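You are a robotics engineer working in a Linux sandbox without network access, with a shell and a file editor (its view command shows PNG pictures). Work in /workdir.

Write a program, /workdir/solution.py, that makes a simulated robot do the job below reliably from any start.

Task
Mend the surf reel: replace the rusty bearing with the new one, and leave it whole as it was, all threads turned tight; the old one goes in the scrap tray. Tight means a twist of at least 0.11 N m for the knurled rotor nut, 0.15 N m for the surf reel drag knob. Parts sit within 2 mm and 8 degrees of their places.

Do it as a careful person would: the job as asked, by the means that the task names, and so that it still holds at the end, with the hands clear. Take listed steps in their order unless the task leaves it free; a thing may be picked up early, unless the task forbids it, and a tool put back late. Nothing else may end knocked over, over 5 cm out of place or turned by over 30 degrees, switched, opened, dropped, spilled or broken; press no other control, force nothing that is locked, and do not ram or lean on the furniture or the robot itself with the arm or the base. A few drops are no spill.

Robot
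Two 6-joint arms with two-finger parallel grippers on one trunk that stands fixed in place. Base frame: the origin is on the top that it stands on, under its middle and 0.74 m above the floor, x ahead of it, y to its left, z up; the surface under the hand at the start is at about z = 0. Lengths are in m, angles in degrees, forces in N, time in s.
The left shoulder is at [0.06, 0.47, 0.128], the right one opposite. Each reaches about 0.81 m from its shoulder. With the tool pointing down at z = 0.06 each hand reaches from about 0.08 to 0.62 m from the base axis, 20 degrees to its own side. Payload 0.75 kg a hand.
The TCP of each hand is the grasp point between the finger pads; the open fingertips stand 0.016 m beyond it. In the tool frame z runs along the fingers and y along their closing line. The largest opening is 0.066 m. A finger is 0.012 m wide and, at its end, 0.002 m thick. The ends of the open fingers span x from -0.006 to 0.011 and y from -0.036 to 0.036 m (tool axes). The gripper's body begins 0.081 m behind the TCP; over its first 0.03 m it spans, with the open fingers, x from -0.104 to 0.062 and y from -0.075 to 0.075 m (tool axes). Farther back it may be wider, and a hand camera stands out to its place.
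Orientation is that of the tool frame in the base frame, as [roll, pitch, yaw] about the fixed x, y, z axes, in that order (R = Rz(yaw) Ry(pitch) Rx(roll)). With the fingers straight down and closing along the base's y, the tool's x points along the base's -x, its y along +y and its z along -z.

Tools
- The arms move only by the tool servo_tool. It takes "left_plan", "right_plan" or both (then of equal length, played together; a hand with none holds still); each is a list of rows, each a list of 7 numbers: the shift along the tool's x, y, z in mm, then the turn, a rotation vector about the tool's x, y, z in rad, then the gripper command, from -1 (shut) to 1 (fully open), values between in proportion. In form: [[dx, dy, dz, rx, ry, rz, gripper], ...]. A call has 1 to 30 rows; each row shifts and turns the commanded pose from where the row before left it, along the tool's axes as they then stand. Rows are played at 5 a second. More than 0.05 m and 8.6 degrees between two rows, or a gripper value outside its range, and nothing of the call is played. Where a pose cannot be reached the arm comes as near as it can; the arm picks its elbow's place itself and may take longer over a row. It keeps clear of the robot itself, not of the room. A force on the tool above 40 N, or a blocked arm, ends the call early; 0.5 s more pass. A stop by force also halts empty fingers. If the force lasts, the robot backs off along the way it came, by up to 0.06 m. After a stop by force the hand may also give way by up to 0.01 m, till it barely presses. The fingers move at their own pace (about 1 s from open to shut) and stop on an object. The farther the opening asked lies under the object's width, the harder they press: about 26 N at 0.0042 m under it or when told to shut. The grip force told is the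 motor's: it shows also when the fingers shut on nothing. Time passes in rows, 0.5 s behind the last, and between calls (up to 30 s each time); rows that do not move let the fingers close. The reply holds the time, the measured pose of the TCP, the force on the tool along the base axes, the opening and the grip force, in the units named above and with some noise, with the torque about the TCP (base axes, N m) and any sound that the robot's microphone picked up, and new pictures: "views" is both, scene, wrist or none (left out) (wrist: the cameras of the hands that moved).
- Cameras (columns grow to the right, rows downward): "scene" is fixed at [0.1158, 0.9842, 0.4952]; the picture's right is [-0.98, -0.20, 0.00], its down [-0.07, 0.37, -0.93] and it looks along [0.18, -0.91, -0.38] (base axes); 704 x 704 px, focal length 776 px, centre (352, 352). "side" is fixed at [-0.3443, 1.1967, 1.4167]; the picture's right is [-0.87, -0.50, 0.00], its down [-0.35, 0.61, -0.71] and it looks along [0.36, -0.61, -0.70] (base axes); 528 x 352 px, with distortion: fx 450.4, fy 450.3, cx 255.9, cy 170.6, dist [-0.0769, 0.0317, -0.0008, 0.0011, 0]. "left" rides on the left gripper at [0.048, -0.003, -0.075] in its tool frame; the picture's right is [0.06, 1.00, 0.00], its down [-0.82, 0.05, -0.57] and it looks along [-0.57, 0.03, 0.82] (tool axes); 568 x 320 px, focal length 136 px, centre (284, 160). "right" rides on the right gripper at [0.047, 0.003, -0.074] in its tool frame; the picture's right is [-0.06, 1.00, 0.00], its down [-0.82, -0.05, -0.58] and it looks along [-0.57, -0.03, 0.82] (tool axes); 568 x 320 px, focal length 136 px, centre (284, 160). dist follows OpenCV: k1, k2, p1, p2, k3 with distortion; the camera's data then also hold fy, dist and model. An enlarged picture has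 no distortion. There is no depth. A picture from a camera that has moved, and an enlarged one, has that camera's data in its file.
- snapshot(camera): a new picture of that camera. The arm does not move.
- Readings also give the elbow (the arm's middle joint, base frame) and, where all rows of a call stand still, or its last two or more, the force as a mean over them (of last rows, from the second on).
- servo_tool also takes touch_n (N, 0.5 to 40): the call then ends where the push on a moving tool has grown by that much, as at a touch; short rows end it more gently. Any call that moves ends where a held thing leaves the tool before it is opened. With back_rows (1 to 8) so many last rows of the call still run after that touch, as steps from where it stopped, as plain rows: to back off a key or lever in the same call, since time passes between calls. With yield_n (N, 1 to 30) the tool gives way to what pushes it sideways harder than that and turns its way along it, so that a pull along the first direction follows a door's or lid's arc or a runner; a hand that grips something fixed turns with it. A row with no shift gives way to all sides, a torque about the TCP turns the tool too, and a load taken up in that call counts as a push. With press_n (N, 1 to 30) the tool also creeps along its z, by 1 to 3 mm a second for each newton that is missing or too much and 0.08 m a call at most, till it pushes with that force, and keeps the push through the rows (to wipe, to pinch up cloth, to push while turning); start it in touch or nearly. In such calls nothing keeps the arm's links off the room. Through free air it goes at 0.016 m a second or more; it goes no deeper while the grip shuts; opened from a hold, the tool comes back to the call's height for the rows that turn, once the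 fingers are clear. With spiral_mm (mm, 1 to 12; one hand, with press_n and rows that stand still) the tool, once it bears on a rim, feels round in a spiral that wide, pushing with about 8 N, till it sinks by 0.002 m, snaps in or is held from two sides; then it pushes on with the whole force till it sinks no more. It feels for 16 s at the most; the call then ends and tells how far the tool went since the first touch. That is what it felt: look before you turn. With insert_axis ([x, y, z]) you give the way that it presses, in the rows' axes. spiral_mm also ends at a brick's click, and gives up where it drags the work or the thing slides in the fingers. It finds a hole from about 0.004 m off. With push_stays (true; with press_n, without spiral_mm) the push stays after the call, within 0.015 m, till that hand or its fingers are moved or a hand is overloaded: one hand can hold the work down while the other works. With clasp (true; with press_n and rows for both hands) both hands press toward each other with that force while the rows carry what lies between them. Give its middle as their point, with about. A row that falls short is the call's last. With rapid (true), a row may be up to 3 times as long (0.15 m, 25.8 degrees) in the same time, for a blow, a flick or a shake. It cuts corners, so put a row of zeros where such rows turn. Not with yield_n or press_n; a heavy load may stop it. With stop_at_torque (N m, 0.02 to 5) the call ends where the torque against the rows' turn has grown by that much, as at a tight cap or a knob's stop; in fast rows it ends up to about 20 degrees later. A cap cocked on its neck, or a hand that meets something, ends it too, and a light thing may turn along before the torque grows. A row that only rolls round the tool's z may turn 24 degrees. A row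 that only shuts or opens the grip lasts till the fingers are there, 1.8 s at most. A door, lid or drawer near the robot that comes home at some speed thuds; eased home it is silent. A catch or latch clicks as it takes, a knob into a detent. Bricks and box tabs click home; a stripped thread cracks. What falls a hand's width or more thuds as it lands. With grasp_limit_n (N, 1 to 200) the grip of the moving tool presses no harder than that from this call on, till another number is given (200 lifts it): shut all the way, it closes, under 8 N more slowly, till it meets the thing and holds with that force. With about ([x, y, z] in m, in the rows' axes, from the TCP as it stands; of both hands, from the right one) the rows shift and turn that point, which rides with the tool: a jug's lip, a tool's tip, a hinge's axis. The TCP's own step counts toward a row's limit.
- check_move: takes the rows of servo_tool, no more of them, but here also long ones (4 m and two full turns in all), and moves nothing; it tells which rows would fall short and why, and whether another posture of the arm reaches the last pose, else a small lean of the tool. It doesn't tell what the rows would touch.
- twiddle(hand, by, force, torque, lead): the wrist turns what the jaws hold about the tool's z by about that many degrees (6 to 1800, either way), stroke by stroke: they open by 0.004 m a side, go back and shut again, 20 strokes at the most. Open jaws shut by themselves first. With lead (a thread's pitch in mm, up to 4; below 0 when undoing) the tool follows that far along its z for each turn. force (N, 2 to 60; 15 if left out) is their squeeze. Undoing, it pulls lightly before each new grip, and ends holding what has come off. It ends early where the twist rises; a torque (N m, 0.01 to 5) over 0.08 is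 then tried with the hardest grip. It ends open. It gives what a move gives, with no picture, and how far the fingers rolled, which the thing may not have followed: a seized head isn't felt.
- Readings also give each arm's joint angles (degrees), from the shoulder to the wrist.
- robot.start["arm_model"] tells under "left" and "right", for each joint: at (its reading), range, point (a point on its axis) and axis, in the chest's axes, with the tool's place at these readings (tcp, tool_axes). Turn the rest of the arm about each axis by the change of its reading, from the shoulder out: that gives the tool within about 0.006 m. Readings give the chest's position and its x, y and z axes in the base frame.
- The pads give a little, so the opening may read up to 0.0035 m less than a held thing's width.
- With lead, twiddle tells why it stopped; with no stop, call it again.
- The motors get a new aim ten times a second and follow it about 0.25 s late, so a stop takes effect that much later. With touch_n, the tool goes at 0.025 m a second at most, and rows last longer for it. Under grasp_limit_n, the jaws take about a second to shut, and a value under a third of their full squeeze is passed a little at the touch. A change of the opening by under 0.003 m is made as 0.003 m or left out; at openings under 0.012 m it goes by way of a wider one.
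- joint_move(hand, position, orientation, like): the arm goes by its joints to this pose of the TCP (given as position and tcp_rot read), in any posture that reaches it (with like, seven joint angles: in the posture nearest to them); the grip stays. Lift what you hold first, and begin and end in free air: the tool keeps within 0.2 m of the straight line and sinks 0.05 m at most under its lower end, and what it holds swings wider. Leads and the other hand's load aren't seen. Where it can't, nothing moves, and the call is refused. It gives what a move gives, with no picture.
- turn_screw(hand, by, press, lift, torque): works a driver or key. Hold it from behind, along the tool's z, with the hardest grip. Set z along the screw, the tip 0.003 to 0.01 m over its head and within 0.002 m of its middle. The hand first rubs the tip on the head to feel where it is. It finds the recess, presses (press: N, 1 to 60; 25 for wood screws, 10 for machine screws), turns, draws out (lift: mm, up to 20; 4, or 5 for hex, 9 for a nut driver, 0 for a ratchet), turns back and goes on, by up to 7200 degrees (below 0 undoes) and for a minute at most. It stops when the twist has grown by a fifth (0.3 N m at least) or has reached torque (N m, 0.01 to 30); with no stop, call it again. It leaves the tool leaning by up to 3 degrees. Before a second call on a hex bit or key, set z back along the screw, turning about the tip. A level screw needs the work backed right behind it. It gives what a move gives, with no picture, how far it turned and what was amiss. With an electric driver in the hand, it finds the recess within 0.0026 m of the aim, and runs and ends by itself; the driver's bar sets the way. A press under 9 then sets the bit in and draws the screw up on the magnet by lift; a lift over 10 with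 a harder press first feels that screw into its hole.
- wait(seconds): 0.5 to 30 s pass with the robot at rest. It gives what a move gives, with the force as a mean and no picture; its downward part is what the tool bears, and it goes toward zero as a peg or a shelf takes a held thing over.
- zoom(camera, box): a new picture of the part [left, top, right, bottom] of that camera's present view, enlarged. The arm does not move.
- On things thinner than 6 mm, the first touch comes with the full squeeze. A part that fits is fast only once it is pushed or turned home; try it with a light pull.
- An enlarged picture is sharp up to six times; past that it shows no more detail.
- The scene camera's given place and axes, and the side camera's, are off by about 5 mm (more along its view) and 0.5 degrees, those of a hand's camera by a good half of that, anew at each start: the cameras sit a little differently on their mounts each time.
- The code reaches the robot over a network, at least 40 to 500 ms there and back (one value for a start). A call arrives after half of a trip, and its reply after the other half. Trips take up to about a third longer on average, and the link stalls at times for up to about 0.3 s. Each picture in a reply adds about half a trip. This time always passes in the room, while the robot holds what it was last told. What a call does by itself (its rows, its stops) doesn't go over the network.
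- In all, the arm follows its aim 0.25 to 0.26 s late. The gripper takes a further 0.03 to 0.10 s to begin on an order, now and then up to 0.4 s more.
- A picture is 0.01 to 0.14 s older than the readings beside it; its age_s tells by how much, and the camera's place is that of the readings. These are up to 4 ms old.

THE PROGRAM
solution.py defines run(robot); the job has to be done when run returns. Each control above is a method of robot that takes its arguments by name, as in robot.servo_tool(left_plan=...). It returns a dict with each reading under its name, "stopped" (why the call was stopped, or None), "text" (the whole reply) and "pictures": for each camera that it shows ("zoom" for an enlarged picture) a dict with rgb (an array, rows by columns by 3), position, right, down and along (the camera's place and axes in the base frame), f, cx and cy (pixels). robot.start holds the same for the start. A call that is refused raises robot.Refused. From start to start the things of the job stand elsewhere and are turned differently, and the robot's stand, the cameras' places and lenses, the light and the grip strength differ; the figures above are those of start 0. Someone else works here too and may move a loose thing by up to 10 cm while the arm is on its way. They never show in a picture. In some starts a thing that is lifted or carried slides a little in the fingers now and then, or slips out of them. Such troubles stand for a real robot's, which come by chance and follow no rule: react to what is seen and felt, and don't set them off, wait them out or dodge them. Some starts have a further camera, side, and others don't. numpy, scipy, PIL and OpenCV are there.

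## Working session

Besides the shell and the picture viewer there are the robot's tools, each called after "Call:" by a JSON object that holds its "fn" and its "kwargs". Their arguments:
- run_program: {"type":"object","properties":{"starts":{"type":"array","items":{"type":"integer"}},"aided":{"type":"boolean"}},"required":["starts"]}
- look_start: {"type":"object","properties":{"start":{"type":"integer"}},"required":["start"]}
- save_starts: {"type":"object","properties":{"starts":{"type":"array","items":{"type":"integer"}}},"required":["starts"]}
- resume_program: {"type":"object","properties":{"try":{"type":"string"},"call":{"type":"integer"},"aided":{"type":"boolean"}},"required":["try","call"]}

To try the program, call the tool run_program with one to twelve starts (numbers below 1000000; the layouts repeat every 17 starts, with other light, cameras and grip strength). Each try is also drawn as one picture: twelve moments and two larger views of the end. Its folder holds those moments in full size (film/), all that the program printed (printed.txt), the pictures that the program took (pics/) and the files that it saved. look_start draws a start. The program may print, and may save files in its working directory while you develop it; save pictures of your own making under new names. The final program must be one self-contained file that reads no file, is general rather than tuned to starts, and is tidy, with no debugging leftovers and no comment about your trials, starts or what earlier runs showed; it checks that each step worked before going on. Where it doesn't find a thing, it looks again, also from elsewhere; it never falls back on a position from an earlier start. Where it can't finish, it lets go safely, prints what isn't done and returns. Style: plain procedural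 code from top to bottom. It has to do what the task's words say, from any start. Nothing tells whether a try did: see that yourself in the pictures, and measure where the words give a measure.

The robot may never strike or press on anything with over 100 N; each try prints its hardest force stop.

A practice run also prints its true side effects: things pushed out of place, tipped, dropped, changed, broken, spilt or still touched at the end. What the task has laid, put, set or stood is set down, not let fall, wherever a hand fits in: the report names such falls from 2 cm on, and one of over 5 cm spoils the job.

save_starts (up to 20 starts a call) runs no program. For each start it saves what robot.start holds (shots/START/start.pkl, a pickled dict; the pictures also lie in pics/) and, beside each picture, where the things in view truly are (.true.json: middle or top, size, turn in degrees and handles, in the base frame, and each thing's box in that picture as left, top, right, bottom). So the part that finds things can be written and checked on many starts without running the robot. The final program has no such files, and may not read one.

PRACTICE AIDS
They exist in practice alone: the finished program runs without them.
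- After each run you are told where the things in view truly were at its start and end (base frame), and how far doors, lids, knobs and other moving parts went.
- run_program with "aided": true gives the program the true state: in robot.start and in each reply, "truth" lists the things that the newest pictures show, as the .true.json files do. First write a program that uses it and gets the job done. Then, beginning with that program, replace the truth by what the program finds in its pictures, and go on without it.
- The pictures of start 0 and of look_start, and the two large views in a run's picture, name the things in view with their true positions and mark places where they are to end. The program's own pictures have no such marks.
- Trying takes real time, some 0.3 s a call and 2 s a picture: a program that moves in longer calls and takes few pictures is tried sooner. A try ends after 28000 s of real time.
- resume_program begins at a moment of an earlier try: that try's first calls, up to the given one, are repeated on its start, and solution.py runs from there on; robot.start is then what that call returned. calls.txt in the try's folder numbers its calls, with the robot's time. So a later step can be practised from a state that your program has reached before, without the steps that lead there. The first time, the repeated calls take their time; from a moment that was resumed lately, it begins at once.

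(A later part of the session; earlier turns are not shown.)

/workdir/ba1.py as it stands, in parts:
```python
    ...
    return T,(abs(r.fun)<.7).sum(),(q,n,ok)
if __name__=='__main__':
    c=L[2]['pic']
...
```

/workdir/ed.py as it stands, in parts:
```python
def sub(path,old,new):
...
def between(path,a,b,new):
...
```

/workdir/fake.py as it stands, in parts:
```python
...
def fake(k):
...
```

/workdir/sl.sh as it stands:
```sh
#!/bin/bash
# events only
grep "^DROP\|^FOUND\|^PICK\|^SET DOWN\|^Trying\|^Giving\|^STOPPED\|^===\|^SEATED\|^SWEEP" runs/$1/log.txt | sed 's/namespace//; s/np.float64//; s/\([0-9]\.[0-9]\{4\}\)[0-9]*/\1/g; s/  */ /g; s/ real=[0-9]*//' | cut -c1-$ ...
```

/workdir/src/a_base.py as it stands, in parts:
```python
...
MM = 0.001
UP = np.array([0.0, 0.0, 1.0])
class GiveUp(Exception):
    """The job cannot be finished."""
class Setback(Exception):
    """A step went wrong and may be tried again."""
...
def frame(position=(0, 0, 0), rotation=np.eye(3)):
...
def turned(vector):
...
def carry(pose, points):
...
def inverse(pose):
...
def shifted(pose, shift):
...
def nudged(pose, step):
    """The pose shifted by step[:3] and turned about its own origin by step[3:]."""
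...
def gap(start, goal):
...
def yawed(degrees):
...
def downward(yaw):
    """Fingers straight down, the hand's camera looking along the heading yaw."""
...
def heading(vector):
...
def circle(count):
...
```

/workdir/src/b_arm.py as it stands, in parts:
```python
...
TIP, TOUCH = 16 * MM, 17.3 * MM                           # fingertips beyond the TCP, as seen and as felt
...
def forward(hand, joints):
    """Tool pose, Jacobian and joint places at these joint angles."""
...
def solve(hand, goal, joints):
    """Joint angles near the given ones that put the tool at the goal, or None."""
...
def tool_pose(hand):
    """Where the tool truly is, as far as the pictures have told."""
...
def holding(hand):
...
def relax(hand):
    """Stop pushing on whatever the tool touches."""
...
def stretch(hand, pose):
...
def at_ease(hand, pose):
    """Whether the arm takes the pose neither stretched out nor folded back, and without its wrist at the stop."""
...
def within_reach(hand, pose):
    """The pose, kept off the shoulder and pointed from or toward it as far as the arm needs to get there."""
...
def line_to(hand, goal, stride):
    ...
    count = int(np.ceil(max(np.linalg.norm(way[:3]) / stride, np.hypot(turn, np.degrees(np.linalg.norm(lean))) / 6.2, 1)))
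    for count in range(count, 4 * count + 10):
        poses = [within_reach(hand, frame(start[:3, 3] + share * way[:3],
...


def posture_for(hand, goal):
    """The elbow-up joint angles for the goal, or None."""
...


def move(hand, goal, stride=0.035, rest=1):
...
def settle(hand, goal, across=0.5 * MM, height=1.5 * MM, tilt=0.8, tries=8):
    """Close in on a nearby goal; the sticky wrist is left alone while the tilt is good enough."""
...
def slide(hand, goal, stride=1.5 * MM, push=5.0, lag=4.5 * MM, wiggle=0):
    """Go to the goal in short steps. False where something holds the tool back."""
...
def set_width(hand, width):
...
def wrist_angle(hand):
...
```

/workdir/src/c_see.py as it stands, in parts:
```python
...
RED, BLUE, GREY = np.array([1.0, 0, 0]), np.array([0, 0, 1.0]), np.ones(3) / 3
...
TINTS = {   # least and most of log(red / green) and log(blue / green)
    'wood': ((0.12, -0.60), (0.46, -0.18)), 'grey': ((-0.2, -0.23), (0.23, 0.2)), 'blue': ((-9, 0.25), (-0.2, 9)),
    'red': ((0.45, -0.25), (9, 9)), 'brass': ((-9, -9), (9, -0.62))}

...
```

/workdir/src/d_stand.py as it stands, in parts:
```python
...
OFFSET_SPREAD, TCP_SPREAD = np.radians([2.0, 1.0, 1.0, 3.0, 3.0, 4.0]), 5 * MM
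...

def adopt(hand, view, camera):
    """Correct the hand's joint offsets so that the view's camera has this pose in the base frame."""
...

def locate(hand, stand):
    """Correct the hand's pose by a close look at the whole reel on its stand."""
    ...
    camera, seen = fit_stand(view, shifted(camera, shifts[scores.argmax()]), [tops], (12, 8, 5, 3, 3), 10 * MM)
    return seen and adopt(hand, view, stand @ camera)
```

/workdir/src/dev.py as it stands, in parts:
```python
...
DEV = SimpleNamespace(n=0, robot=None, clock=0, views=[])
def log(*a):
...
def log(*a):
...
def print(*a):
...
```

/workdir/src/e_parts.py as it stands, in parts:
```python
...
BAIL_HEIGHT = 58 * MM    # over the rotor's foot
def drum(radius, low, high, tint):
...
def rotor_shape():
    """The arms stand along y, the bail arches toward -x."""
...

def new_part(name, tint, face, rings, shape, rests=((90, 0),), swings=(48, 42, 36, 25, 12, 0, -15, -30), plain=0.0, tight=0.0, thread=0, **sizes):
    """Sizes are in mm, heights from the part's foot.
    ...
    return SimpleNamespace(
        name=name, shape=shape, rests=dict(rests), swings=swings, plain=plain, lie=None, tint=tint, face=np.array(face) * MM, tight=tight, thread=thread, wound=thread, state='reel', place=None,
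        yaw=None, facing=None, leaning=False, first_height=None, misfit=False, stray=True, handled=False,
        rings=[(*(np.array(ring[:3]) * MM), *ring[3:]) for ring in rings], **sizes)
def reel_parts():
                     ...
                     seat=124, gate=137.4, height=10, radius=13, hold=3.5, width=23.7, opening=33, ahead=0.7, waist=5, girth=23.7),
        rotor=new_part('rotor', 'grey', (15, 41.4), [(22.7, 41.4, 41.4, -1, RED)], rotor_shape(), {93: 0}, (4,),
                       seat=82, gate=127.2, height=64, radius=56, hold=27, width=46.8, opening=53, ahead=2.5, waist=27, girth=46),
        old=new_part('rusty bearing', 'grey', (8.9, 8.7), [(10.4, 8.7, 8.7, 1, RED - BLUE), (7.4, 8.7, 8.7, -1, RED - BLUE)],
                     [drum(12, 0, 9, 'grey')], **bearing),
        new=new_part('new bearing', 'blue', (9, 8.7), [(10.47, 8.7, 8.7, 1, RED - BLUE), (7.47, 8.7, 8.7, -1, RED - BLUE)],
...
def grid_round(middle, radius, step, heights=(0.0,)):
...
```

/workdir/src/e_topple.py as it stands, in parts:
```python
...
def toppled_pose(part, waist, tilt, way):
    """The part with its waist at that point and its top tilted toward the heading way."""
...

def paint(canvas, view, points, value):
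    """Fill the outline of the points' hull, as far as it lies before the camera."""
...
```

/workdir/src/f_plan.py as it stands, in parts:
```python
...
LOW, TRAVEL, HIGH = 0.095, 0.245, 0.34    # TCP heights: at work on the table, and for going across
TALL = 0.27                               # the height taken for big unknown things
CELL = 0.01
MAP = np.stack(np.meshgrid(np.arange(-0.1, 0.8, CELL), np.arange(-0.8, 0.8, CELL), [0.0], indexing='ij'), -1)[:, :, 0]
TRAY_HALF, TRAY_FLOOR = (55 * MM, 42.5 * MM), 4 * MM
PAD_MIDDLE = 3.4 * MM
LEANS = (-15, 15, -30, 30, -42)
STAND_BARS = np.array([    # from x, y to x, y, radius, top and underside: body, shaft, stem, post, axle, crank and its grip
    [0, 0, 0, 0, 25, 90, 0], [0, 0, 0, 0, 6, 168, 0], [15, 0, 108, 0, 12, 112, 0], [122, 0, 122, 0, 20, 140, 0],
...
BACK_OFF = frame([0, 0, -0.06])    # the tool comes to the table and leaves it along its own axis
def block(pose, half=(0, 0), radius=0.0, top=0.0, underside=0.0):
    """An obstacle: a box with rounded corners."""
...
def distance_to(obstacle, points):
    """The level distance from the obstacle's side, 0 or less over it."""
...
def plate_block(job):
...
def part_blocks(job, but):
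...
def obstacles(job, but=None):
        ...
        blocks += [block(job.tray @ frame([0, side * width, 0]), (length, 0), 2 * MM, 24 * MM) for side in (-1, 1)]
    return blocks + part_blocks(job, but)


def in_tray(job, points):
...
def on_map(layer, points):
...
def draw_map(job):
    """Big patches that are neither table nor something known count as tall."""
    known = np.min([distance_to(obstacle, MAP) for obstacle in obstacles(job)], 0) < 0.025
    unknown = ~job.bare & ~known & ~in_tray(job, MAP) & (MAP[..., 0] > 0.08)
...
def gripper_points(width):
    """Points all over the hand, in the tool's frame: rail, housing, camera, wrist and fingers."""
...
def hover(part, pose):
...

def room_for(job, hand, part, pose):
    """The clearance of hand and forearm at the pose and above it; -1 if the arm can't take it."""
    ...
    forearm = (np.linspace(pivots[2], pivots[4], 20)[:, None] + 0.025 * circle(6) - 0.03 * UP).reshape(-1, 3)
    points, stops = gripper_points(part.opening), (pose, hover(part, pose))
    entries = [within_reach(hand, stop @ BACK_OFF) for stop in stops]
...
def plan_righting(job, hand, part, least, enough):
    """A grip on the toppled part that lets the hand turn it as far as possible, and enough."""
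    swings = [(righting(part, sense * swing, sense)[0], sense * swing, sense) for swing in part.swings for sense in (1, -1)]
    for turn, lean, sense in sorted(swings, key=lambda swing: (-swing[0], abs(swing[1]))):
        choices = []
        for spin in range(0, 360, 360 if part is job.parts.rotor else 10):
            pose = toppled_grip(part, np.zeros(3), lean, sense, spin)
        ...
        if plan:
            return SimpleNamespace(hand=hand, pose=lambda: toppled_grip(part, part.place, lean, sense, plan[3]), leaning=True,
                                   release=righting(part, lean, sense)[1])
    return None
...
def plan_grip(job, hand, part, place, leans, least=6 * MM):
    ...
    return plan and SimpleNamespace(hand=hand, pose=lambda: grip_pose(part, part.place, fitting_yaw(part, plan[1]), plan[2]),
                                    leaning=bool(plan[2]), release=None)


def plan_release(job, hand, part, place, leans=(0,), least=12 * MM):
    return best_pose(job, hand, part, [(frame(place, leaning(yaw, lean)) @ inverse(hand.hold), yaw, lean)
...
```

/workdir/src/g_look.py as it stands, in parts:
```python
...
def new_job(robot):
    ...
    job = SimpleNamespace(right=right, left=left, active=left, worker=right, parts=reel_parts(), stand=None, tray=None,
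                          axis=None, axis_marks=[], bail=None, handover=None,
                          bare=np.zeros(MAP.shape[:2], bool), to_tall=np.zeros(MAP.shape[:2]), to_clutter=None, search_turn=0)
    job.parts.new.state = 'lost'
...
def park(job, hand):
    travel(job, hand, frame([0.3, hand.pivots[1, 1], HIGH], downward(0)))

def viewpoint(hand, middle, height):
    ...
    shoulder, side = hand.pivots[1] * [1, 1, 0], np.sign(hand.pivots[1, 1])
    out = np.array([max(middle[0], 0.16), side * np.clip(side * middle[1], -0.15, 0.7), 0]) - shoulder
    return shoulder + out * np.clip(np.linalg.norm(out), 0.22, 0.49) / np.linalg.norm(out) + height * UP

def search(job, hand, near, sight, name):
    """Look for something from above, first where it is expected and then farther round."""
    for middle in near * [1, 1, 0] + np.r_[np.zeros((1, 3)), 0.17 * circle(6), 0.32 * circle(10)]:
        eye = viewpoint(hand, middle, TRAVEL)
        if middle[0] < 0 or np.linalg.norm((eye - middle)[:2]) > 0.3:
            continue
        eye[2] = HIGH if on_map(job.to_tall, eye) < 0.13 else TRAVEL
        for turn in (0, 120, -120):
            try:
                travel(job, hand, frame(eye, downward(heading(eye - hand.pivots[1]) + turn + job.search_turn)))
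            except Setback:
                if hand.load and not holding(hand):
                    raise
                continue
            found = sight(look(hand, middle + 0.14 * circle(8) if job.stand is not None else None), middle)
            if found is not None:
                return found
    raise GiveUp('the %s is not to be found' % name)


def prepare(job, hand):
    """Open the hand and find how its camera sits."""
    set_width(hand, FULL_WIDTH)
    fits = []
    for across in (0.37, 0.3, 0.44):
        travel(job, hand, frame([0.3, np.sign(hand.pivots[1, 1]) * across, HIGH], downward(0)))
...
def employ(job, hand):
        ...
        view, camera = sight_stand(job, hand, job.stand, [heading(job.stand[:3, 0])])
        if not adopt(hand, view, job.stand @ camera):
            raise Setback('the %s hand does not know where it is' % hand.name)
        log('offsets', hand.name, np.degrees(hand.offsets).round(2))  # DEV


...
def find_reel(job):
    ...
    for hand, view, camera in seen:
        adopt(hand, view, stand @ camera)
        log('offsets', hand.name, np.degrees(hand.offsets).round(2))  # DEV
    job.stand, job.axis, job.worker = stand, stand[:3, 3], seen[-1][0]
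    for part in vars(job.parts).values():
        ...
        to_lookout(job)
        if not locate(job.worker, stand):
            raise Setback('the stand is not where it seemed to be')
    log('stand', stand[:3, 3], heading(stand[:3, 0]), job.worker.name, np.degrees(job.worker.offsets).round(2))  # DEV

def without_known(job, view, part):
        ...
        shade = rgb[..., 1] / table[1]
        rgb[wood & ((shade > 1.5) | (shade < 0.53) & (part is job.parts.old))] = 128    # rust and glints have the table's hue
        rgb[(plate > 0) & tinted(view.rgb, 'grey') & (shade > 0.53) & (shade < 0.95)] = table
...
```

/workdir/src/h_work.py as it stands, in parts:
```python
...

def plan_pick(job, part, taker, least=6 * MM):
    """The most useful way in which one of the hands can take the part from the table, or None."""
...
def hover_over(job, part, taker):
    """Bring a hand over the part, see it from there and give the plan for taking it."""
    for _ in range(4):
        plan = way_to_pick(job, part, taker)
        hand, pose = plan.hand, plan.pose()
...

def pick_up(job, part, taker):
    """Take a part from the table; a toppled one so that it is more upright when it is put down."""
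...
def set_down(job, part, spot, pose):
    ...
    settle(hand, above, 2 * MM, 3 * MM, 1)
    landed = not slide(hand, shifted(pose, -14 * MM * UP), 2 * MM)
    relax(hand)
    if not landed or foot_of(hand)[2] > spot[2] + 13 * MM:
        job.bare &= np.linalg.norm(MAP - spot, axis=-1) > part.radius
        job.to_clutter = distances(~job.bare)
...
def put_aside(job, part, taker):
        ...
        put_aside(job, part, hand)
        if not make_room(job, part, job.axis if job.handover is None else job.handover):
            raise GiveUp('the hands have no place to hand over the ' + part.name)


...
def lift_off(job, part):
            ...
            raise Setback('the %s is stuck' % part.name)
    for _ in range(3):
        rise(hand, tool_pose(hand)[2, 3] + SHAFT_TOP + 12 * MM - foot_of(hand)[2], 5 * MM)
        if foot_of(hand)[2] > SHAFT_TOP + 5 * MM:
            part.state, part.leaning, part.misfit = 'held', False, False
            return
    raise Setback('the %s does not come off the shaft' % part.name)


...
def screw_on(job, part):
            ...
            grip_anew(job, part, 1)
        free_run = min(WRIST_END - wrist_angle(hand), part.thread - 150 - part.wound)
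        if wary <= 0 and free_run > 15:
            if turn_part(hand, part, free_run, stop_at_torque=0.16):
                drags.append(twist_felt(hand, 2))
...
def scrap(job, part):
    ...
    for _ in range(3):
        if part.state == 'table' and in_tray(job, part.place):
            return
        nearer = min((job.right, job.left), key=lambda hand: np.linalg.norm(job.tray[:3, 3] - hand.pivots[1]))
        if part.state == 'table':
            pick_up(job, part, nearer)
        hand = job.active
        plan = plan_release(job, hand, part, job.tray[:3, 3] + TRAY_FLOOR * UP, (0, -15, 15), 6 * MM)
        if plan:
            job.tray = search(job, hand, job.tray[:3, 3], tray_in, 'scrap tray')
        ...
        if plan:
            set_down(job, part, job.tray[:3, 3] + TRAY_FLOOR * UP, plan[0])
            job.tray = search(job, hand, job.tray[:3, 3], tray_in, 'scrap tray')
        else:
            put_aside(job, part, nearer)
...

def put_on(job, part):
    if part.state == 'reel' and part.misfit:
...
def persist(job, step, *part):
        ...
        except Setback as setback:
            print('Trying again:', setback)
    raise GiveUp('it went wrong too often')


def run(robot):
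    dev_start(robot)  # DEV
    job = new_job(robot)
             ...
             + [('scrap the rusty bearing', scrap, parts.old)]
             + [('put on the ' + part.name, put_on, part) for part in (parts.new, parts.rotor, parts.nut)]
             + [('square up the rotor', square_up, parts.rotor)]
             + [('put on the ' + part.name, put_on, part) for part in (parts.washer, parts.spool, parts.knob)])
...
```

```bash
cd /workdir; cp -r src src_043plus; cat > e.py <<'EOF'
from ed import *
between('b_arm.py',"    for count in range(count, 4 * count + 10):","def posture_for",'''    poses = [start] + [within_reach(hand, frame(start[:3, 3] + share * way[:3], yawed(share * turn) @ turned(share * lean) @ start[:3, :3]))
                       for share in np.arange(1, count + 1) / count]
    path = []
    for before, after in zip(poses, poses[1:]):
        step = gap(before, after)
        pieces = int(max(np.linalg.norm(step[:3]) / 0.04, np.linalg.norm(step[3:]) / np.radians(6.4))) + 1
        for share in np.arange(1, pieces + 1) / pieces:
            joints = solve(hand, nudged(before, share * step), joints)
            if joints is None:
                raise Setback('the %s hand finds no way to %s' % (hand.name, goal[:3, 3].round(3)))
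            path.append(joints - hand.offsets)
    return path


''')
between('d_stand.py',"def adopt(","def locate",'''def adopt(hand, view, camera, doubt):
    """Correct the hand's joint offsets so that the view's camera has this pose in the base frame, within the doubt."""
    wanted, weight = camera @ inverse(hand.mount), 1 / (doubt * np.array([1, 1, 1, 4, 4, 4]))
    for _ in range(6):
        pose, jacobian, _ = forward(hand, view.joints + hand.offsets)
        rows = np.r_[jacobian * weight[:, None], np.diag(1 / OFFSET_SPREAD)]
        misses = np.r_[gap(pose, wanted) * weight, -hand.offsets / OFFSET_SPREAD]
        hand.offsets = hand.offsets + np.linalg.lstsq(rows, misses, rcond=None)[0]
    hand.located = True
    log('adopt', hand.name, np.degrees(hand.offsets).round(2), (gap(pose, wanted)[:3] / MM).round(1), np.degrees(gap(pose, wanted)[3:]).round(2))  # DEV


''')
sub('d_stand.py',"    return seen and adopt(hand, view, stand @ camera)\n","    if not seen:\n        raise Setback('the stand is not where it seemed to be')\n    adopt(hand, view, stand @ camera, 0.1 * MM)\n")
sub('g_look.py',"""        if not adopt(hand, view, job.stand @ camera):
            raise Setback('the %s hand does not know where it is' % hand.name)
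        log('offsets', hand.name, np.degrees(hand.offsets).round(2))  # DEV
""","""        adopt(hand, view, job.stand @ camera, 1.5 * MM)
""")
sub('g_look.py',"""        adopt(hand, view, stand @ camera)
        log('offsets', hand.name, np.degrees(hand.offsets).round(2))  # DEV
""","""        adopt(hand, view, stand @ camera, 1.5 * MM)
""")
sub('g_look.py',"""        if not locate(job.worker, stand):
            raise Setback('the stand is not where it seemed to be')
""","""        locate(job.worker, stand)
""")
# walls
sub('f_plan.py',"    return blocks + part_blocks(job, but)\n","""    blocks += [block(frame([0.35, side + 0.1 * np.sign(side), 0]), (0.5, 0.1), top=1) for side in job.sides]
    return blocks + part_blocks(job, but)
""")
sub('f_plan.py','''    """Big patches that are neither table nor something known count as tall."""
''','''    """Big patches that are neither table nor something known count as tall, and the table's ends as walls."""
    job.sides = [min(MAP[job.bare, 1].min(initial=0) + 0.02, -SIDE), max(MAP[job.bare, 1].max(initial=0) - 0.02, SIDE)]
''')
sub('f_plan.py',"CELL = 0.01\n","SIDE = 0.56                               # the robot's own half width\nCELL = 0.01\n")
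sub('g_look.py',"bail=None, handover=None,\n","bail=None, handover=None, sides=[-SIDE, SIDE],\n")
sub('g_look.py',"frame([0.3, hand.pivots[1, 1], HIGH], downward(0))","frame([0.3, np.sign(hand.pivots[1, 1]) * (SIDE - 0.12), HIGH], downward(0))")
sub('g_look.py',"np.clip(side * middle[1], -0.15, 0.7), 0]) - shoulder","np.clip(side * middle[1], -0.15, SIDE - 0.13), 0]) - shoulder")
# rust
sub('c_see.py',"'wood': ((0.12, -0.60), (0.46, -0.18))","'wood': ((0.12, -0.60), (0.42, -0.18))")
sub('c_see.py',"'brass': ((-9, -9), (9, -0.62))}","'brass': ((-9, -9), (9, -0.62)), 'rust': ((0.42, -0.62), (9, -0.27))}")
sub('e_parts.py',"""(7.4, 8.7, 8.7, -1, RED - BLUE)],
                     [drum(12, 0, 9, 'grey')]""","""(7.4, 8.7, 8.7, -1, RED - BLUE)],
                     [drum(12, 0, 9, 'rust')]""")
sub('g_look.py',"rgb[wood & ((shade > 1.5) | (shade < 0.53) & (part is job.parts.old))] = 128    # rust and glints have the table's hue","rgb[wood & (shade > 1.5)] = 128    # glints have the table's hue")
sub('h_work.py',"""    landed = not slide(hand, shifted(pose, -14 * MM * UP), 2 * MM)
    relax(hand)
    if not landed or foot_of(hand)[2] > spot[2] + 13 * MM:
        job.bare""","""    for _ in range(3):
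        touched = not slide(hand, shifted(pose, -14 * MM * UP), 2 * MM)
        relax(hand)
        if foot_of(hand)[2] < spot[2] + 13 * MM:
            break
    if not touched or foot_of(hand)[2] > spot[2] + 13 * MM:
        job.bare""")
EOF
python3 e.py; ./sl.sh 043_start24 | tail -22; ./sl.sh 043_start20 | tail -12
```

```text
PICK new bearing right [ 0.4239 -0.0687 -0.0004] -45 [0. 0.] 0.0159 None
SET DOWN new bearing right [0.18 0.02 0. ]
Trying again: the hands have no room for the rusty bearing
FOUND rusty bearing [ 0.3048 -0.017 0.0079] (tilt=90, way=(7.5))
PICK new bearing left [0.1824 0.0209 0.001 ] -195 [0. 0.] 0.0146 None
SET DOWN new bearing left [0.26 0.11 0. ]
DROP new bearing [256. 116. 99.] ([0.249, 0.107, 0.012], 90)
Trying again: the new bearing slipped out
FOUND new bearing [0.2433 0.1092 0. ] (tilt=90, way=(-3.75))
PICK new bearing left [0.2433 0.1092 0. ] -4 [0. 0.] 0.0066 (tilt=90, way=(-3.75))
PICK new bearing left [ 0.2431 0.1137 -0.001 ] -2 [15. 9.] 0.0068 (tilt=90, way=(-1.9500))
SET DOWN new bearing left [0.13 0.22 0. ]
FOUND new bearing [ 0.1136 0.2172 -0.0035] None
Trying again: the hands have no room for the rusty bearing
FOUND rusty bearing [0.2898 0.1355 0.0005] (tilt=90, way=(90.0))
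PICK drag knob left [ 0.1895 0.1788 -0.0032] 27 [0. 0.] 0.0142 None
SET DOWN drag knob left [0.29 0.53 0. ]
Trying again: the hands have no room for the rusty bearing
FOUND rusty bearing [ 0.2892 0.1353 -0.0005] (tilt=90, way=(90.0))
Trying again: the hands have no room for the rusty bearing
Giving up: it went wrong too often. Not done: scrap the rusty bearing, put on the new bearing, put on the rotor, put on the r
=== end t=1359 view=212
FOUND new bearing [ 0.3745 -0.1975 0.0003] None
Trying again: the hands have no room for the new bearing
FOUND new bearing [ 0.3744 -0.1969 0.0005] None
Trying again: the hands have no room for the new bearing
FOUND new bearing [ 0.3743 -0.1969 0.0003] None
Trying again: the hands have no room for the new bearing
FOUND new bearing [ 0.3742 -0.1973 0.0004] None
Trying again: the hands have no room for the new bearing
FOUND new bearing [ 0.3749 -0.1973 0.0003] None
Trying again: the hands have no room for the new bearing
Giving up: it went wrong too often. Not done: put on the new bearing, put on the rotor, put on the rotor nut, square up the r
=== end t=750 view=91
```

```bash
cd /workdir; grep "^DROP" runs/043_start{17,18,27}/log.txt; grep "^stand " runs/043_start{17,18,27}/log.txt | grep -v fit; grep -A9 "^=== end" runs/043_start{17,27}/log.txt | grep "nut\|washer"; ls runs/043_start27 runs/043_start27/film
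```

```text
runs/043_start17/log.txt:DROP shim washer [245.  18. 292.] ([0.24, 0.02, 0.139], 0)
runs/043_start17/log.txt:DROP shim washer [244.  15. 217.] ([-0.56, -0.53, -0.73], 90)
runs/043_start17/log.txt:DROP spool [237. 335. 132.] ([0.154, 0.34, 0.024], 0)
runs/043_start17/log.txt:DROP drag knob [154. 184. 249.] ([0.173, 0.189, 0.009], 0)
runs/043_start18/log.txt:DROP spool [ 242. -183.  247.] ([0.26, -0.173, 0.159], 74)
runs/043_start27/log.txt:DROP spool [ 381. -158.   73.] ([0.343, -0.155, 0.024], 0)
runs/043_start27/log.txt:DROP rotor nut [ 225. -125.  251.] ([0.206, -0.104, 0.013], 180)
runs/043_start17/log.txt:stand [0.2451 0.0224 0.    ] -2.5739472958784764 left [-0.01 -1.2   1.53  0.05 -2.94 -0.2 ]
runs/043_start18/log.txt:stand [ 0.292  -0.1818  0.    ] 1.681084996998071 right [-0.   -0.68  0.7  -0.15 -1.33 -0.18]
runs/043_start27/log.txt:stand [ 0.1927 -0.0809  0.    ] -1.3767411793865665 right [-0.1  -0.47  0.14  0.47 -1.21 -0.27]
runs/043_start17/log.txt-     T knurled rotor nut [0.24, 0.02, 0.129] -27.0 0
runs/043_start27/log.txt-     T red shim washer [0.297, -0.31, 0.002] -88.0 0
runs/043_start27:
calls.txt
film
film.png
fits
log.txt
map.png
pics
printed.txt
solution.py
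views

runs/043_start27/film:
00_0s.png
01_38s.png
02_62s.png
03_97s.png
04_125s.png
05_176s.png
06_218s.png
07_301s.png
08_375s.png
09_522s.png
10_618s.png
11_697s.png
```

```bash
cd /workdir; cat > e.py <<'EOF'
from ed import *
sub('e_parts.py',"rests=((90, 0),), swings=(48, 42, 36, 25, 12, 0, -15, -30), plain=0.0","rests=((90, 0),), plain=0.0")
sub('e_parts.py',"rests=dict(rests), swings=swings, plain","rests=dict(rests), plain")
sub('e_parts.py',"rotor_shape(), {93: 0}, (4,),","rotor_shape(), {93: 0},")
sub('e_parts.py',"stray=True, handled=False,","stray=True, handled=False, laid=False,")
sub('e_topple.py',"def paint(",'''def top_of(part):
    """How high the part stands or lies."""
    tilt = part.lie.tilt if part.lie else 0
    return np.ptp(carry(toppled_pose(part, np.zeros(3), tilt, 0), np.vstack([points for points, _ in part.shape]))[:, 2])


def paint(''')
sub('f_plan.py',"LEANS = (-15, 15, -30, 30, -42)\n","LEANS, SWINGS = (-15, 15, -30, 30, -42), (48, 42, 36, 25, 12, 0, -15, -30)\nPUSH_WIDTH, PUSH_GAP = 10 * MM, 9 * MM\n")
sub('f_plan.py',"for swing in part.swings for","for swing in SWINGS for")
sub('f_plan.py',"for spin in range(0, 360, 360 if part is job.parts.rotor else 10):","for spin in range(0, 360, 10):")
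sub('f_plan.py',"leaning=True,\n                                   release=righting(part, lean, sense)[1])","leaning=True,\n                                   release=righting(part, lean, sense)[1], push=None)")
sub('f_plan.py',"leaning=bool(plan[2]), release=None)","leaning=bool(plan[2]), release=None, push=None)")
sub('f_plan.py',"def room_for(job, hand, part, pose):","def room_for(job, hand, part, pose, width=None):")
sub('f_plan.py',"points, stops = gripper_points(part.opening), (pose, hover(part, pose))","points, stops = gripper_points(width or part.opening), (pose, hover(part, pose))")
sub('f_plan.py',"def plan_release(",'''def plan_push(job, hands, part, way, length, height, rim, least):
    """A push along the heading way with the fingertips at the height, on a rim that far from the part's place."""
    direction = yawed(way)[:, 0]
    push = (length + PUSH_GAP) * direction
    for lean, hand, turn in itertools.product((0, *LEANS), hands, (0, 180, 90, -90)):
        pose = frame(height * UP, leaning(way + turn, lean)) @ frame([-PAD_MIDDLE, 0, -TIP])
        points = carry(pose, gripper_points(PUSH_WIDTH))
        pose = shifted(pose, -(rim + PUSH_GAP + (points[points[:, 2] < top_of(part) + 8 * MM] @ direction).max()) * direction)
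        stops = [shifted(pose, part.place + share * push) for share in (0, 1, 0.5)] + [shifted(pose, part.place) @ BACK_OFF]
        if off_the_table(pose) and all(room_for(job, hand, part, stop, PUSH_WIDTH) >= least for stop in stops):
            return SimpleNamespace(hand=hand, pose=lambda: shifted(pose, part.place), push=push)
    return None


def free_run(job, part, shift):
    """Whether the part can slide by the shift without coming up against anything."""
    path = np.linspace(part.place, part.place + shift, 10)
    gaps = [distance_to(obstacle, path) for obstacle in obstacles(job, part) if obstacle.underside < top_of(part) + part.place[2]]
    return all(gap.min() >= min(gap[0] - 2 * MM, part.radius + 3 * MM, 45 * MM) for gap in gaps + [on_map(job.to_tall, path)])


def plan_tipping(job, hands, part, least):
    """The rotor lies on its arms with the bail up; a push on the bail tips it on its foot."""
    way = part.lie.way + 180
    return free_run(job, part, 0.05 * yawed(way)[:, 0]) and plan_push(
        job, hands, part, way, 0.09, top_of(part) - 12 * MM, BAIL_HEIGHT - part.waist + 2 * MM, least)


def plan_sweep(job, hands, part):
    """A push that takes the part to where the hands have more room."""
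    shifts = np.r_[0.09 * circle(16), 0.05 * circle(16), np.zeros((1, 3))]
    ends = part.place + shifts
    room = np.min([distance_to(obstacle, ends) for obstacle in obstacles(job, part) if obstacle.top > 0.02] + [on_map(job.to_tall, ends)], 0)
    reach = np.min([np.abs(np.linalg.norm((ends - hand.pivots[1])[:, :2], axis=1) - 0.38) for hand in hands], 0)
    costs = 2 * np.maximum(reach - 0.14, 0) + 2 * np.maximum(0.12 - ends[:, 0], 0) - np.minimum(room, 0.14)
    for index in np.argsort(costs):
        plan = costs[index] < costs[-1] - 10 * MM and free_run(job, part, shifts[index]) and plan_push(
            job, hands, part, heading(shifts[index]), np.linalg.norm(shifts[index]), min(0.4 * top_of(part), 12 * MM), part.radius, 3 * MM)
        if plan:
            return plan
    return None


def plan_release(''')
sub('h_work.py',"free_run = min(WRIST_END - wrist_angle(hand), part.thread - 150 - part.wound)\n        if wary <= 0 and free_run > 15:\n            if turn_part(hand, part, free_run, stop_at_torque=0.16):","stroke = min(WRIST_END - wrist_angle(hand), part.thread - 150 - part.wound)\n        if wary <= 0 and stroke > 15:\n            if turn_part(hand, part, stroke, stop_at_torque=0.16):")
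between('h_work.py',"def plan_pick(","def pick_up(",'''def both_hands(job, first):
    return first, job.left if first is job.right else job.right


def plan_pick(job, part, taker, least=6 * MM):
    """The most useful way in which one of the hands can take the part from the table, or None."""
    hands = both_hands(job, taker)
    if part.lie and part is job.parts.rotor:
        return plan_tipping(job, hands, part, least)
    if part.lie:
        plans = (plan_righting(job, hand, part, least, enough) for enough in (60, 0) for hand in hands)
    else:
        plans = (plan_grip(job, hand, part, part.place, leans, least) for leans in ((0,), LEANS) for hand in hands)
    plan = next(filter(None, plans), None)
    if not plan and part is job.parts.knob and not part.lie:    # by its rim instead of its wing
        part.lie = SimpleNamespace(tilt=0, way=0)
        plan = plan_pick(job, part, taker, least)
        part.lie = plan and part.lie
    return plan


def neighbours(job, part, place):
    """The other loose parts near the place that a hand can take, the nearest first."""
    near = [other for other in vars(job.parts).values() if other is not part and other.state == 'table'
            and not in_tray(job, other.place) and np.linalg.norm(other.place - place) < 0.12 + other.radius]
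    return sorted((other for other in near if plan_pick(job, other, job.worker)), key=lambda other: np.linalg.norm(other.place - place))


def in_the_way(job, part, taker):
    """The neighbour that has to go first if the part is to be taken; None if moving them is no help."""
    near = neighbours(job, part, part.place)
    for count, other in enumerate(near, 1):
        for gone in near[:count]:
            gone.state = 'gone'
        plan = plan_pick(job, part, taker)
        for gone in near[:count]:
            gone.state = 'table'
        if plan:
            return other
    return None


def shift_aside(job, part):
    pick_up(job, part, job.worker)
    put_aside(job, part, job.worker)


def way_to_pick(job, part, taker):
    """A plan for taking the part, with neighbours moved away if need be; failing that, one for pushing it into the open."""
    for _ in range(4):
        plan = plan_pick(job, part, taker)
        other = None if plan else in_the_way(job, part, taker)
        if other is None:
            break
        part.stray = True
        persist(job, shift_aside, other)
    plan = (plan or plan_pick(job, part, taker, 3 * MM) or plan_sweep(job, both_hands(job, taker), part)
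            or plan_pick(job, part, taker, 0))
    if not plan:
        part.state = 'lost'
        raise Setback('the hands have no room for the ' + part.name)
    return plan


def see_from(job, hand, part, pose):
    """Bring the hand to the pose and measure the part from there; False if it isn't seen."""
    travel(job, hand, pose)
    settle(hand, pose, 2 * MM, 3 * MM, 1.2)
    return any(inspect(job, hand, part, grid_round(part.place, radius * MM, 1.5 * MM, np.array([-4, 0, 4]) * MM)) for radius in (15, 30))


def push_along(job, part, plan):
    """Push the part with the nearly shut fingers, and see where it has got to."""
    hand = plan.hand
    log('SWEEP', part.name, hand.name, part.place, plan.push, round(heading(plan.pose()[:3, 1]) - 90), np.degrees(plan.pose()[:2, 2]).round(), part.lie)  # DEV
    set_width(hand, PUSH_WIDTH)
    see_from(job, hand, part, plan.pose() @ BACK_OFF)
    part.state, part.handled, start = 'lost', True, plan.pose()
    move(hand, start @ BACK_OFF, 0.01)
    slide(hand, shifted(start, -4 * MM * UP) if top_of(part) < FLAT else start, 4 * MM, 6, 7 * MM)
    relax(hand)
    if tool_pose(hand)[2, 3] < start[2, 3] + 8 * MM:
        slide(hand, shifted(tool_pose(hand), plan.push), 5 * MM, 9, 10 * MM)
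        relax(hand)
        part.place = part.place + plan.push / 2
    withdraw(hand, TRAVEL)
    find_on_table(job, part)


def hover_over(job, part, taker):
    """Bring a hand over the part, see it from there and give the plan for taking it."""
    for _ in range(7):
        plan = way_to_pick(job, part, taker)
        hand, pose = plan.hand, plan.pose()
        employ(job, hand)
        if plan.push is not None:
            push_along(job, part, plan)
            continue
        least = min(room_for(job, hand, part, pose), 6 * MM) - 3 * MM
        log('PICK', part.name, hand.name, part.place, round(heading(pose[:3, 1]) - 90), np.degrees(pose[:2, 2]).round(), room_for(job, hand, part, pose), part.lie)  # DEV
        set_width(hand, part.opening)
        if not see_from(job, hand, part, hover(part, pose)):
            part.state = 'lost'
            raise Setback('the %s is not where it was' % part.name)
        change, pose = gap(pose, plan.pose()), plan.pose()
        if np.linalg.norm(change[3:]) < np.radians(20) and room_for(job, hand, part, pose) >= least:
            settle(hand, hover(part, pose), 1.2 * MM, 4 * MM, 1.2)
            return plan
    raise Setback('no grip on the %s is found' % part.name)


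''')
sub('h_work.py',"""        if not make_room(job, part, job.axis if job.handover is None else job.handover):
            raise GiveUp('the hands have no place to hand over the ' + part.name)
""","""        near = neighbours(job, part, job.axis if job.handover is None else job.handover)
        if not near:
            raise GiveUp('the hands have no place to hand over the ' + part.name)
        persist(job, shift_aside, near[0])
""")
sub('h_work.py',"""        if part.state == 'table' and in_tray(job, part.place):
            return
        nearer = min((job.right, job.left), key=lambda hand: np.linalg.norm(job.tray[:3, 3] - hand.pivots[1]))
""","""        nearer = min((job.right, job.left), key=lambda hand: np.linalg.norm(job.tray[:3, 3] - hand.pivots[1]))
        if part.state == 'table' and in_tray(job, part.place):
            if part.laid or not plan_pick(job, part, nearer):
                return
            part.laid = True    # what has fallen in gets one try at being laid down properly
""")
sub('h_work.py',"""            set_down(job, part, job.tray[:3, 3] + TRAY_FLOOR * UP, plan[0])
""","""            set_down(job, part, job.tray[:3, 3] + TRAY_FLOOR * UP, plan[0])
            part.laid = True
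""")
sub('h_work.py',"    for _ in range(3):\n        nearer =","    for _ in range(4):\n        nearer =")
sub('h_work.py',"def put_on(job, part):",'''def fetch(job, part):
    """Take a part that has fallen beside the reel away from it, while the reel is stripped."""
    if part.state == 'table' and part.stray and np.linalg.norm((part.place - job.axis)[:2]) < 0.08 + part.radius:
        shift_aside(job, part)


def put_on(job, part):''')
sub('h_work.py',"""             + [('put on the ' + part.name, put_on, part) for part in (parts.new, parts.rotor, parts.nut)]
""","""             + [('have the %s at hand' % part.name, fetch, part) for part in (parts.knob, parts.spool, parts.washer, parts.nut)]
             + [('put on the ' + part.name, put_on, part) for part in (parts.new, parts.rotor, parts.nut)]
""")
sub('h_work.py',"""            print('Trying again:', setback)
""","""            print('Trying again:', setback)
        except GiveUp:
            if step is take_off and part[0].state == 'lost':    # it may show once the reel is stripped
                return
            raise
""")
between('g_look.py',"def search(","def prepare(",'''def search(job, hand, near, sight, name):
    """Look for something where it is expected, then round that place, back at it from the sides, and farther round."""
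    near = near * [1, 1, 0]
    looks = ([(middle, middle) for middle in (near, *near + 0.17 * circle(6))] + [(side, near) for side in near + 0.26 * circle(8)]
             + [(middle, middle) for middle in near + 0.32 * circle(10)])
    for above, middle in looks:
        eye = viewpoint(hand, above, TRAVEL)
        if middle[0] < -0.05 or np.linalg.norm((eye - middle)[:2]) > 0.3:
            continue
        eye[2] = HIGH if on_map(job.to_tall, eye) < 0.13 else TRAVEL
        ahead = heading(eye - hand.pivots[1]) + job.search_turn
        for yaw in (ahead, ahead + 120, ahead - 120) if above is middle else [heading(middle - eye)]:
            try:
                travel(job, hand, frame(eye, downward(yaw)))
            except Setback:
                if hand.load and not holding(hand):
                    raise
                continue
            found = sight(look(hand, middle + 0.14 * circle(8) if job.stand is not None else None), middle)
            if found is not None:
                return found
    raise GiveUp('the %s is not to be found' % name)


''')
EOF
python3 e.py; ./mk.sh y2.py; cat > t4.py <<'EOF'
exec(open('fake.py').read())
import time, sys
from multiprocessing import Pool
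def case(a):
    name,tilt,stage,seed=a; rng=np.random.default_rng(seed); job=fake(int(rng.integers(17))); job.parts.new.state='gone'
    order=['knob','spool','washer','nut','rotor']
    for n in order[:order.index(name)+1] if stage=='on' else order: getattr(job.parts,n).state='gone'
    p=getattr(job.parts,name)
    while True:
        q=job.axis+np.r_[rng.normal(0,.09,2),0]; r=min(p.radius,.035)
        if min(distance_to(o,q) for o in obstacles(job,p) if o.underside<.03 and o.top>.012)>r and q[0]>.05 and not in_tray(job,q) and on_map(job.to_tall,q)>r and (abs(distance_to(plate_block(job),q+0)-r/2)>r/2-1e-9 or r>.025): break
    q[2]=floor_at(job,q[None])[0]; p.state='table'; p.place=q; p.lie=SimpleNamespace(tilt=tilt,way=rng.uniform(0,360)) if tilt else None
    if not tilt and name in('knob','rotor'): p.yaw=rng.uniform(0,360)
    t0=time.time()
    for n in range(4):
        plan=plan_pick(job,p,job.worker,3*MM)
        if plan: return n,q-job.axis,time.time()-t0
        plan=plan_sweep(job,(job.right,job.left),p)
        if not plan: break
        p.place=p.place+plan.push*.8; p.place[2]=floor_at(job,p.place[None])[0]
    return (8 if plan_pick(job,p,job.worker,0) else -1),q-job.axis,time.time()-t0
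if __name__=='__main__':
  with Pool(os.cpu_count()) as pool:
    for name,tilt in (('spool',0),('spool',180),('spool',92),('knob',0),('knob',147),('nut',0),('nut',90),('washer',0),('rotor',0),('rotor',93)):
      for stage in ('on',):
        R=pool.map(case,[(name,tilt,stage,s) for s in range(40)]); L=np.array([r[0] for r in R])
        print(name,tilt,stage,[int((L==k).sum()) for k in (0,1,2,3,8,-1)], [tuple((r[1][:2]*100).round().astype(int).tolist()) for r in R if r[0]<0][:9], '%.0f'%max(r[2] for r in R),flush=True)
EOF
time python3 t4.py
```

```text
spool 0 on [34, 0, 0, 0, 3, 3] [(-5, -4), (-5, -4), (-6, -3)] 5
spool 180 on [34, 0, 0, 0, 2, 4] [(-5, -4), (-8, -4), (9, 7), (-6, -3)] 6
spool 92 on [27, 2, 0, 0, 2, 9] [(-1, 6), (-5, -4), (-5, -4), (-8, -4), (9, 7), (6, 6), (-6, -3), (2, 5), (-2, 10)] 5
knob 0 on [33, 0, 0, 0, 1, 6] [(-11, -6), (5, 3), (-8, -4), (9, 7), (5, 4), (9, 4)] 9
knob 147 on [29, 2, 0, 0, 1, 8] [(-11, -6), (5, 3), (-8, -4), (12, 11), (9, 7), (5, 4), (9, 4), (8, 4)] 6
nut 0 on [31, 0, 0, 0, 3, 6] [(3, 12), (9, 7), (1, 12), (9, 4), (-4, -1), (-6, -3)] 6
nut 90 on [26, 3, 0, 0, 2, 9] [(7, 3), (10, -3), (-8, -4), (9, 7), (1, 12), (9, 4), (-4, -1), (-6, -3), (8, 4)] 6
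washer 0 on [29, 0, 0, 0, 4, 7] [(-1, 6), (3, -2), (9, 7), (9, 4), (-4, -1), (-6, -3), (-3, -2)] 6
rotor 0 on [30, 3, 0, 0, 2, 5] [(4, -5), (9, 7), (-6, -3), (6, -6), (0, -8)] 3
rotor 93 on [17, 2, 1, 0, 0, 20] [(9, -6), (4, -5), (-5, 9), (-5, -4), (-8, -4), (9, 7), (6, 6), (6, 9), (-10, 6)] 7
real	3m13.386s
user	5m53.163s
sys	0m4.037s
```

```bash
cd /workdir; cat > t.py <<'EOF'
exec(open('fake.py').read())
for k,name,rel in ((3,'nut',(9,4)),(3,'nut',(9,7)),(3,'nut',(1,12)),(3,'nut',(-6,-3)),(0,'nut',(9,4)),(0,'nut',(9,7)),(0,'nut',(1,12)),(0,'nut',(-6,-3)),(15,'nut',(9,4)),(15,'nut',(9,7)),(15,'nut',(1,12)),(15,'nut',(-6,-3))):
    job=fake(k); job.parts.new.state='gone'
    for n in ('knob','spool','washer','nut'): getattr(job.parts,n).state='gone'
    p=getattr(job.parts,name); p.state='table'; p.place=job.axis+[rel[0]/100,rel[1]/100,0]; p.place[2]=floor_at(job,p.place[None])[0]
    hands=(job.right,job.left); s=''
    for way in range(0,360,30):
        sh=.05*yawed(way)[:,0]
        s+=' %d:%s%s'%(way,'F' if free_run(job,p,sh) else '-','P' if plan_push(job,hands,p,way,.05,.004,p.radius,.003) else '-')
    print(k,rel,bool(plan_pick(job,p,job.worker,.003)),bool(plan_sweep(job,hands,p)),s,flush=True)
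EOF
python3 t.py
```

```text
3 (9, 4) False False  0:F- 30:F- 60:F- 90:F- 120:F- 150:F- 180:F- 210:-- 240:-- 270:-- 300:-- 330:--
3 (9, 7) False False  0:-- 30:-- 60:F- 90:F- 120:F- 150:F- 180:F- 210:-- 240:-- 270:-- 300:-- 330:--
3 (1, 12) False False  0:-- 30:-- 60:-- 90:-- 120:-- 150:-- 180:-- 210:F- 240:F- 270:F- 300:F- 330:F-
3 (-6, -3) True False  0:-- 30:-- 60:-- 90:F- 120:F- 150:F- 180:F- 210:F- 240:F- 270:F- 300:-- 330:--
0 (9, 4) False False  0:F- 30:F- 60:F- 90:F- 120:F- 150:F- 180:F- 210:-- 240:-- 270:-- 300:-- 330:--
0 (9, 7) True False  0:F- 30:F- 60:F- 90:F- 120:F- 150:F- 180:F- 210:-- 240:-- 270:-- 300:-- 330:--
0 (1, 12) False False  0:-- 30:-- 60:-- 90:-- 120:-- 150:-- 180:-- 210:F- 240:F- 270:F- 300:F- 330:F-
0 (-6, -3) False False  0:-- 30:-- 60:-- 90:F- 120:F- 150:F- 180:F- 210:F- 240:F- 270:F- 300:-- 330:--
15 (9, 4) False False  0:F- 30:F- 60:F- 90:F- 120:F- 150:F- 180:F- 210:-- 240:-- 270:-- 300:-- 330:--
15 (9, 7) False False  0:F- 30:F- 60:F- 90:F- 120:F- 150:F- 180:F- 210:-- 240:-- 270:-- 300:-- 330:--
15 (1, 12) False False  0:-- 30:-- 60:-- 90:-- 120:-- 150:-- 180:-- 210:F- 240:F- 270:F- 300:F- 330:F-
15 (-6, -3) False False  0:-- 30:-- 60:-- 90:F- 120:F- 150:F- 180:F- 210:F- 240:F- 270:F- 300:-- 330:--
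```

```bash
cd /workdir; cat > t.py <<'EOF'
exec(open('fake.py').read())
for k,name,rel in ((3,'nut',(9,4)),(0,'nut',(9,4)),(3,'nut',(9,7)),(3,'nut',(1,12))):
    job=fake(k); job.parts.new.state='gone'
    for n in ('knob','spool','washer','nut'): getattr(job.parts,n).state='gone'
    p=getattr(job.parts,name); p.state='table'; p.place=job.axis+[rel[0]/100,rel[1]/100,0]; p.place[2]=floor_at(job,p.place[None])[0]
    R=[]
    for yaw in range(0,360,15):
        for lean in (0,)+LEANS+(36,):
            pose=grip_pose(p,p.place,yaw,lean); c=clearance(job,carry(pose,gripper_points(p.opening)),p)
            R.append((c,yaw,lean,[(at_ease(h,pose),round(stretch(h,pose),3),round(room_for(job,h,p,pose),3)) for h in (job.right,job.left)] if c>0 else None))
    print(k,rel,job.leaf)
    for r in sorted(R,key=lambda r:-r[0])[:6]: print('   %.3f'%r[0],*r[1:])
EOF
python3 t.py | sed 's/np.True_/T/g; s/np.False_/F/g; s/np.float64//g'
```

```text
3 (9, 4) [0.53, 0.20999999999999996, 0.13]
   -0.005 45 36 None
   -0.005 60 30 None
   -0.005 60 36 None
   -0.005 75 30 None
   -0.005 75 36 None
   -0.005 90 30 NoneTraceback (most recent call last):
  File "/workdir/t.py", line 3, in <module>
    job=fake(k); job.parts.new.state='gone'
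  File "<string>", line 5, in fake
TypeError: 'list' object is not callable
```

```bash
cd /workdir; sed -i 's/    R=\[\]/    Q=[]/; s/R.append/Q.append/; s/sorted(R,/sorted(Q,/' t.py; python3 t.py | sed 's/np.True_/T/g; s/np.False_/F/g; s/np.float64//g'; python3 mont.py m.png 2 600 shots/3/pics/*scene.png runs/043_start20/map.png; grep -h -A12 leaflet shots/3/pics/*scene.true.json | tr -d ' \n' | cut -c1-400
```

```text
3 (9, 4) [0.53, 0.20999999999999996, 0.13]
   -0.005 45 36 None
   -0.005 60 30 None
   -0.005 60 36 None
   -0.005 75 30 None
   -0.005 75 36 None
   -0.005 90 30 None
0 (9, 4) [0.529, 0.33, 0.133]
   0.002 90 30 [(False, (0.699), -1), (T, (0.409), (0.002))]
   0.001 270 -42 [(False, (0.726), -1), (T, (0.384), (0.001))]
   0.001 90 36 [(False, (0.715), -1), (T, (0.394), (0.001))]
   -0.001 270 -30 None
   -0.002 285 -42 None
   -0.005 45 36 None
3 (9, 7) [0.53, 0.20999999999999996, 0.13]
   0.002 300 -42 [(False, (0.635), -1), (T, (0.437), (0.002))]
   0.001 120 36 [(False, (0.629), -1), (T, (0.451), (0.001))]
   -0.005 15 36 None
   -0.005 30 30 None
   -0.005 30 36 None
   -0.005 45 15 None
3 (1, 12) [0.53, 0.20999999999999996, 0.13]
   0.001 90 0 [(T, (0.572), (0.001)), (T, (0.5), (0.001))]
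   -0.001 120 15 None
   -0.001 60 15 None
   -0.001 60 36 None
   -0.001 120 36 None
   -0.001 90 15 None
```

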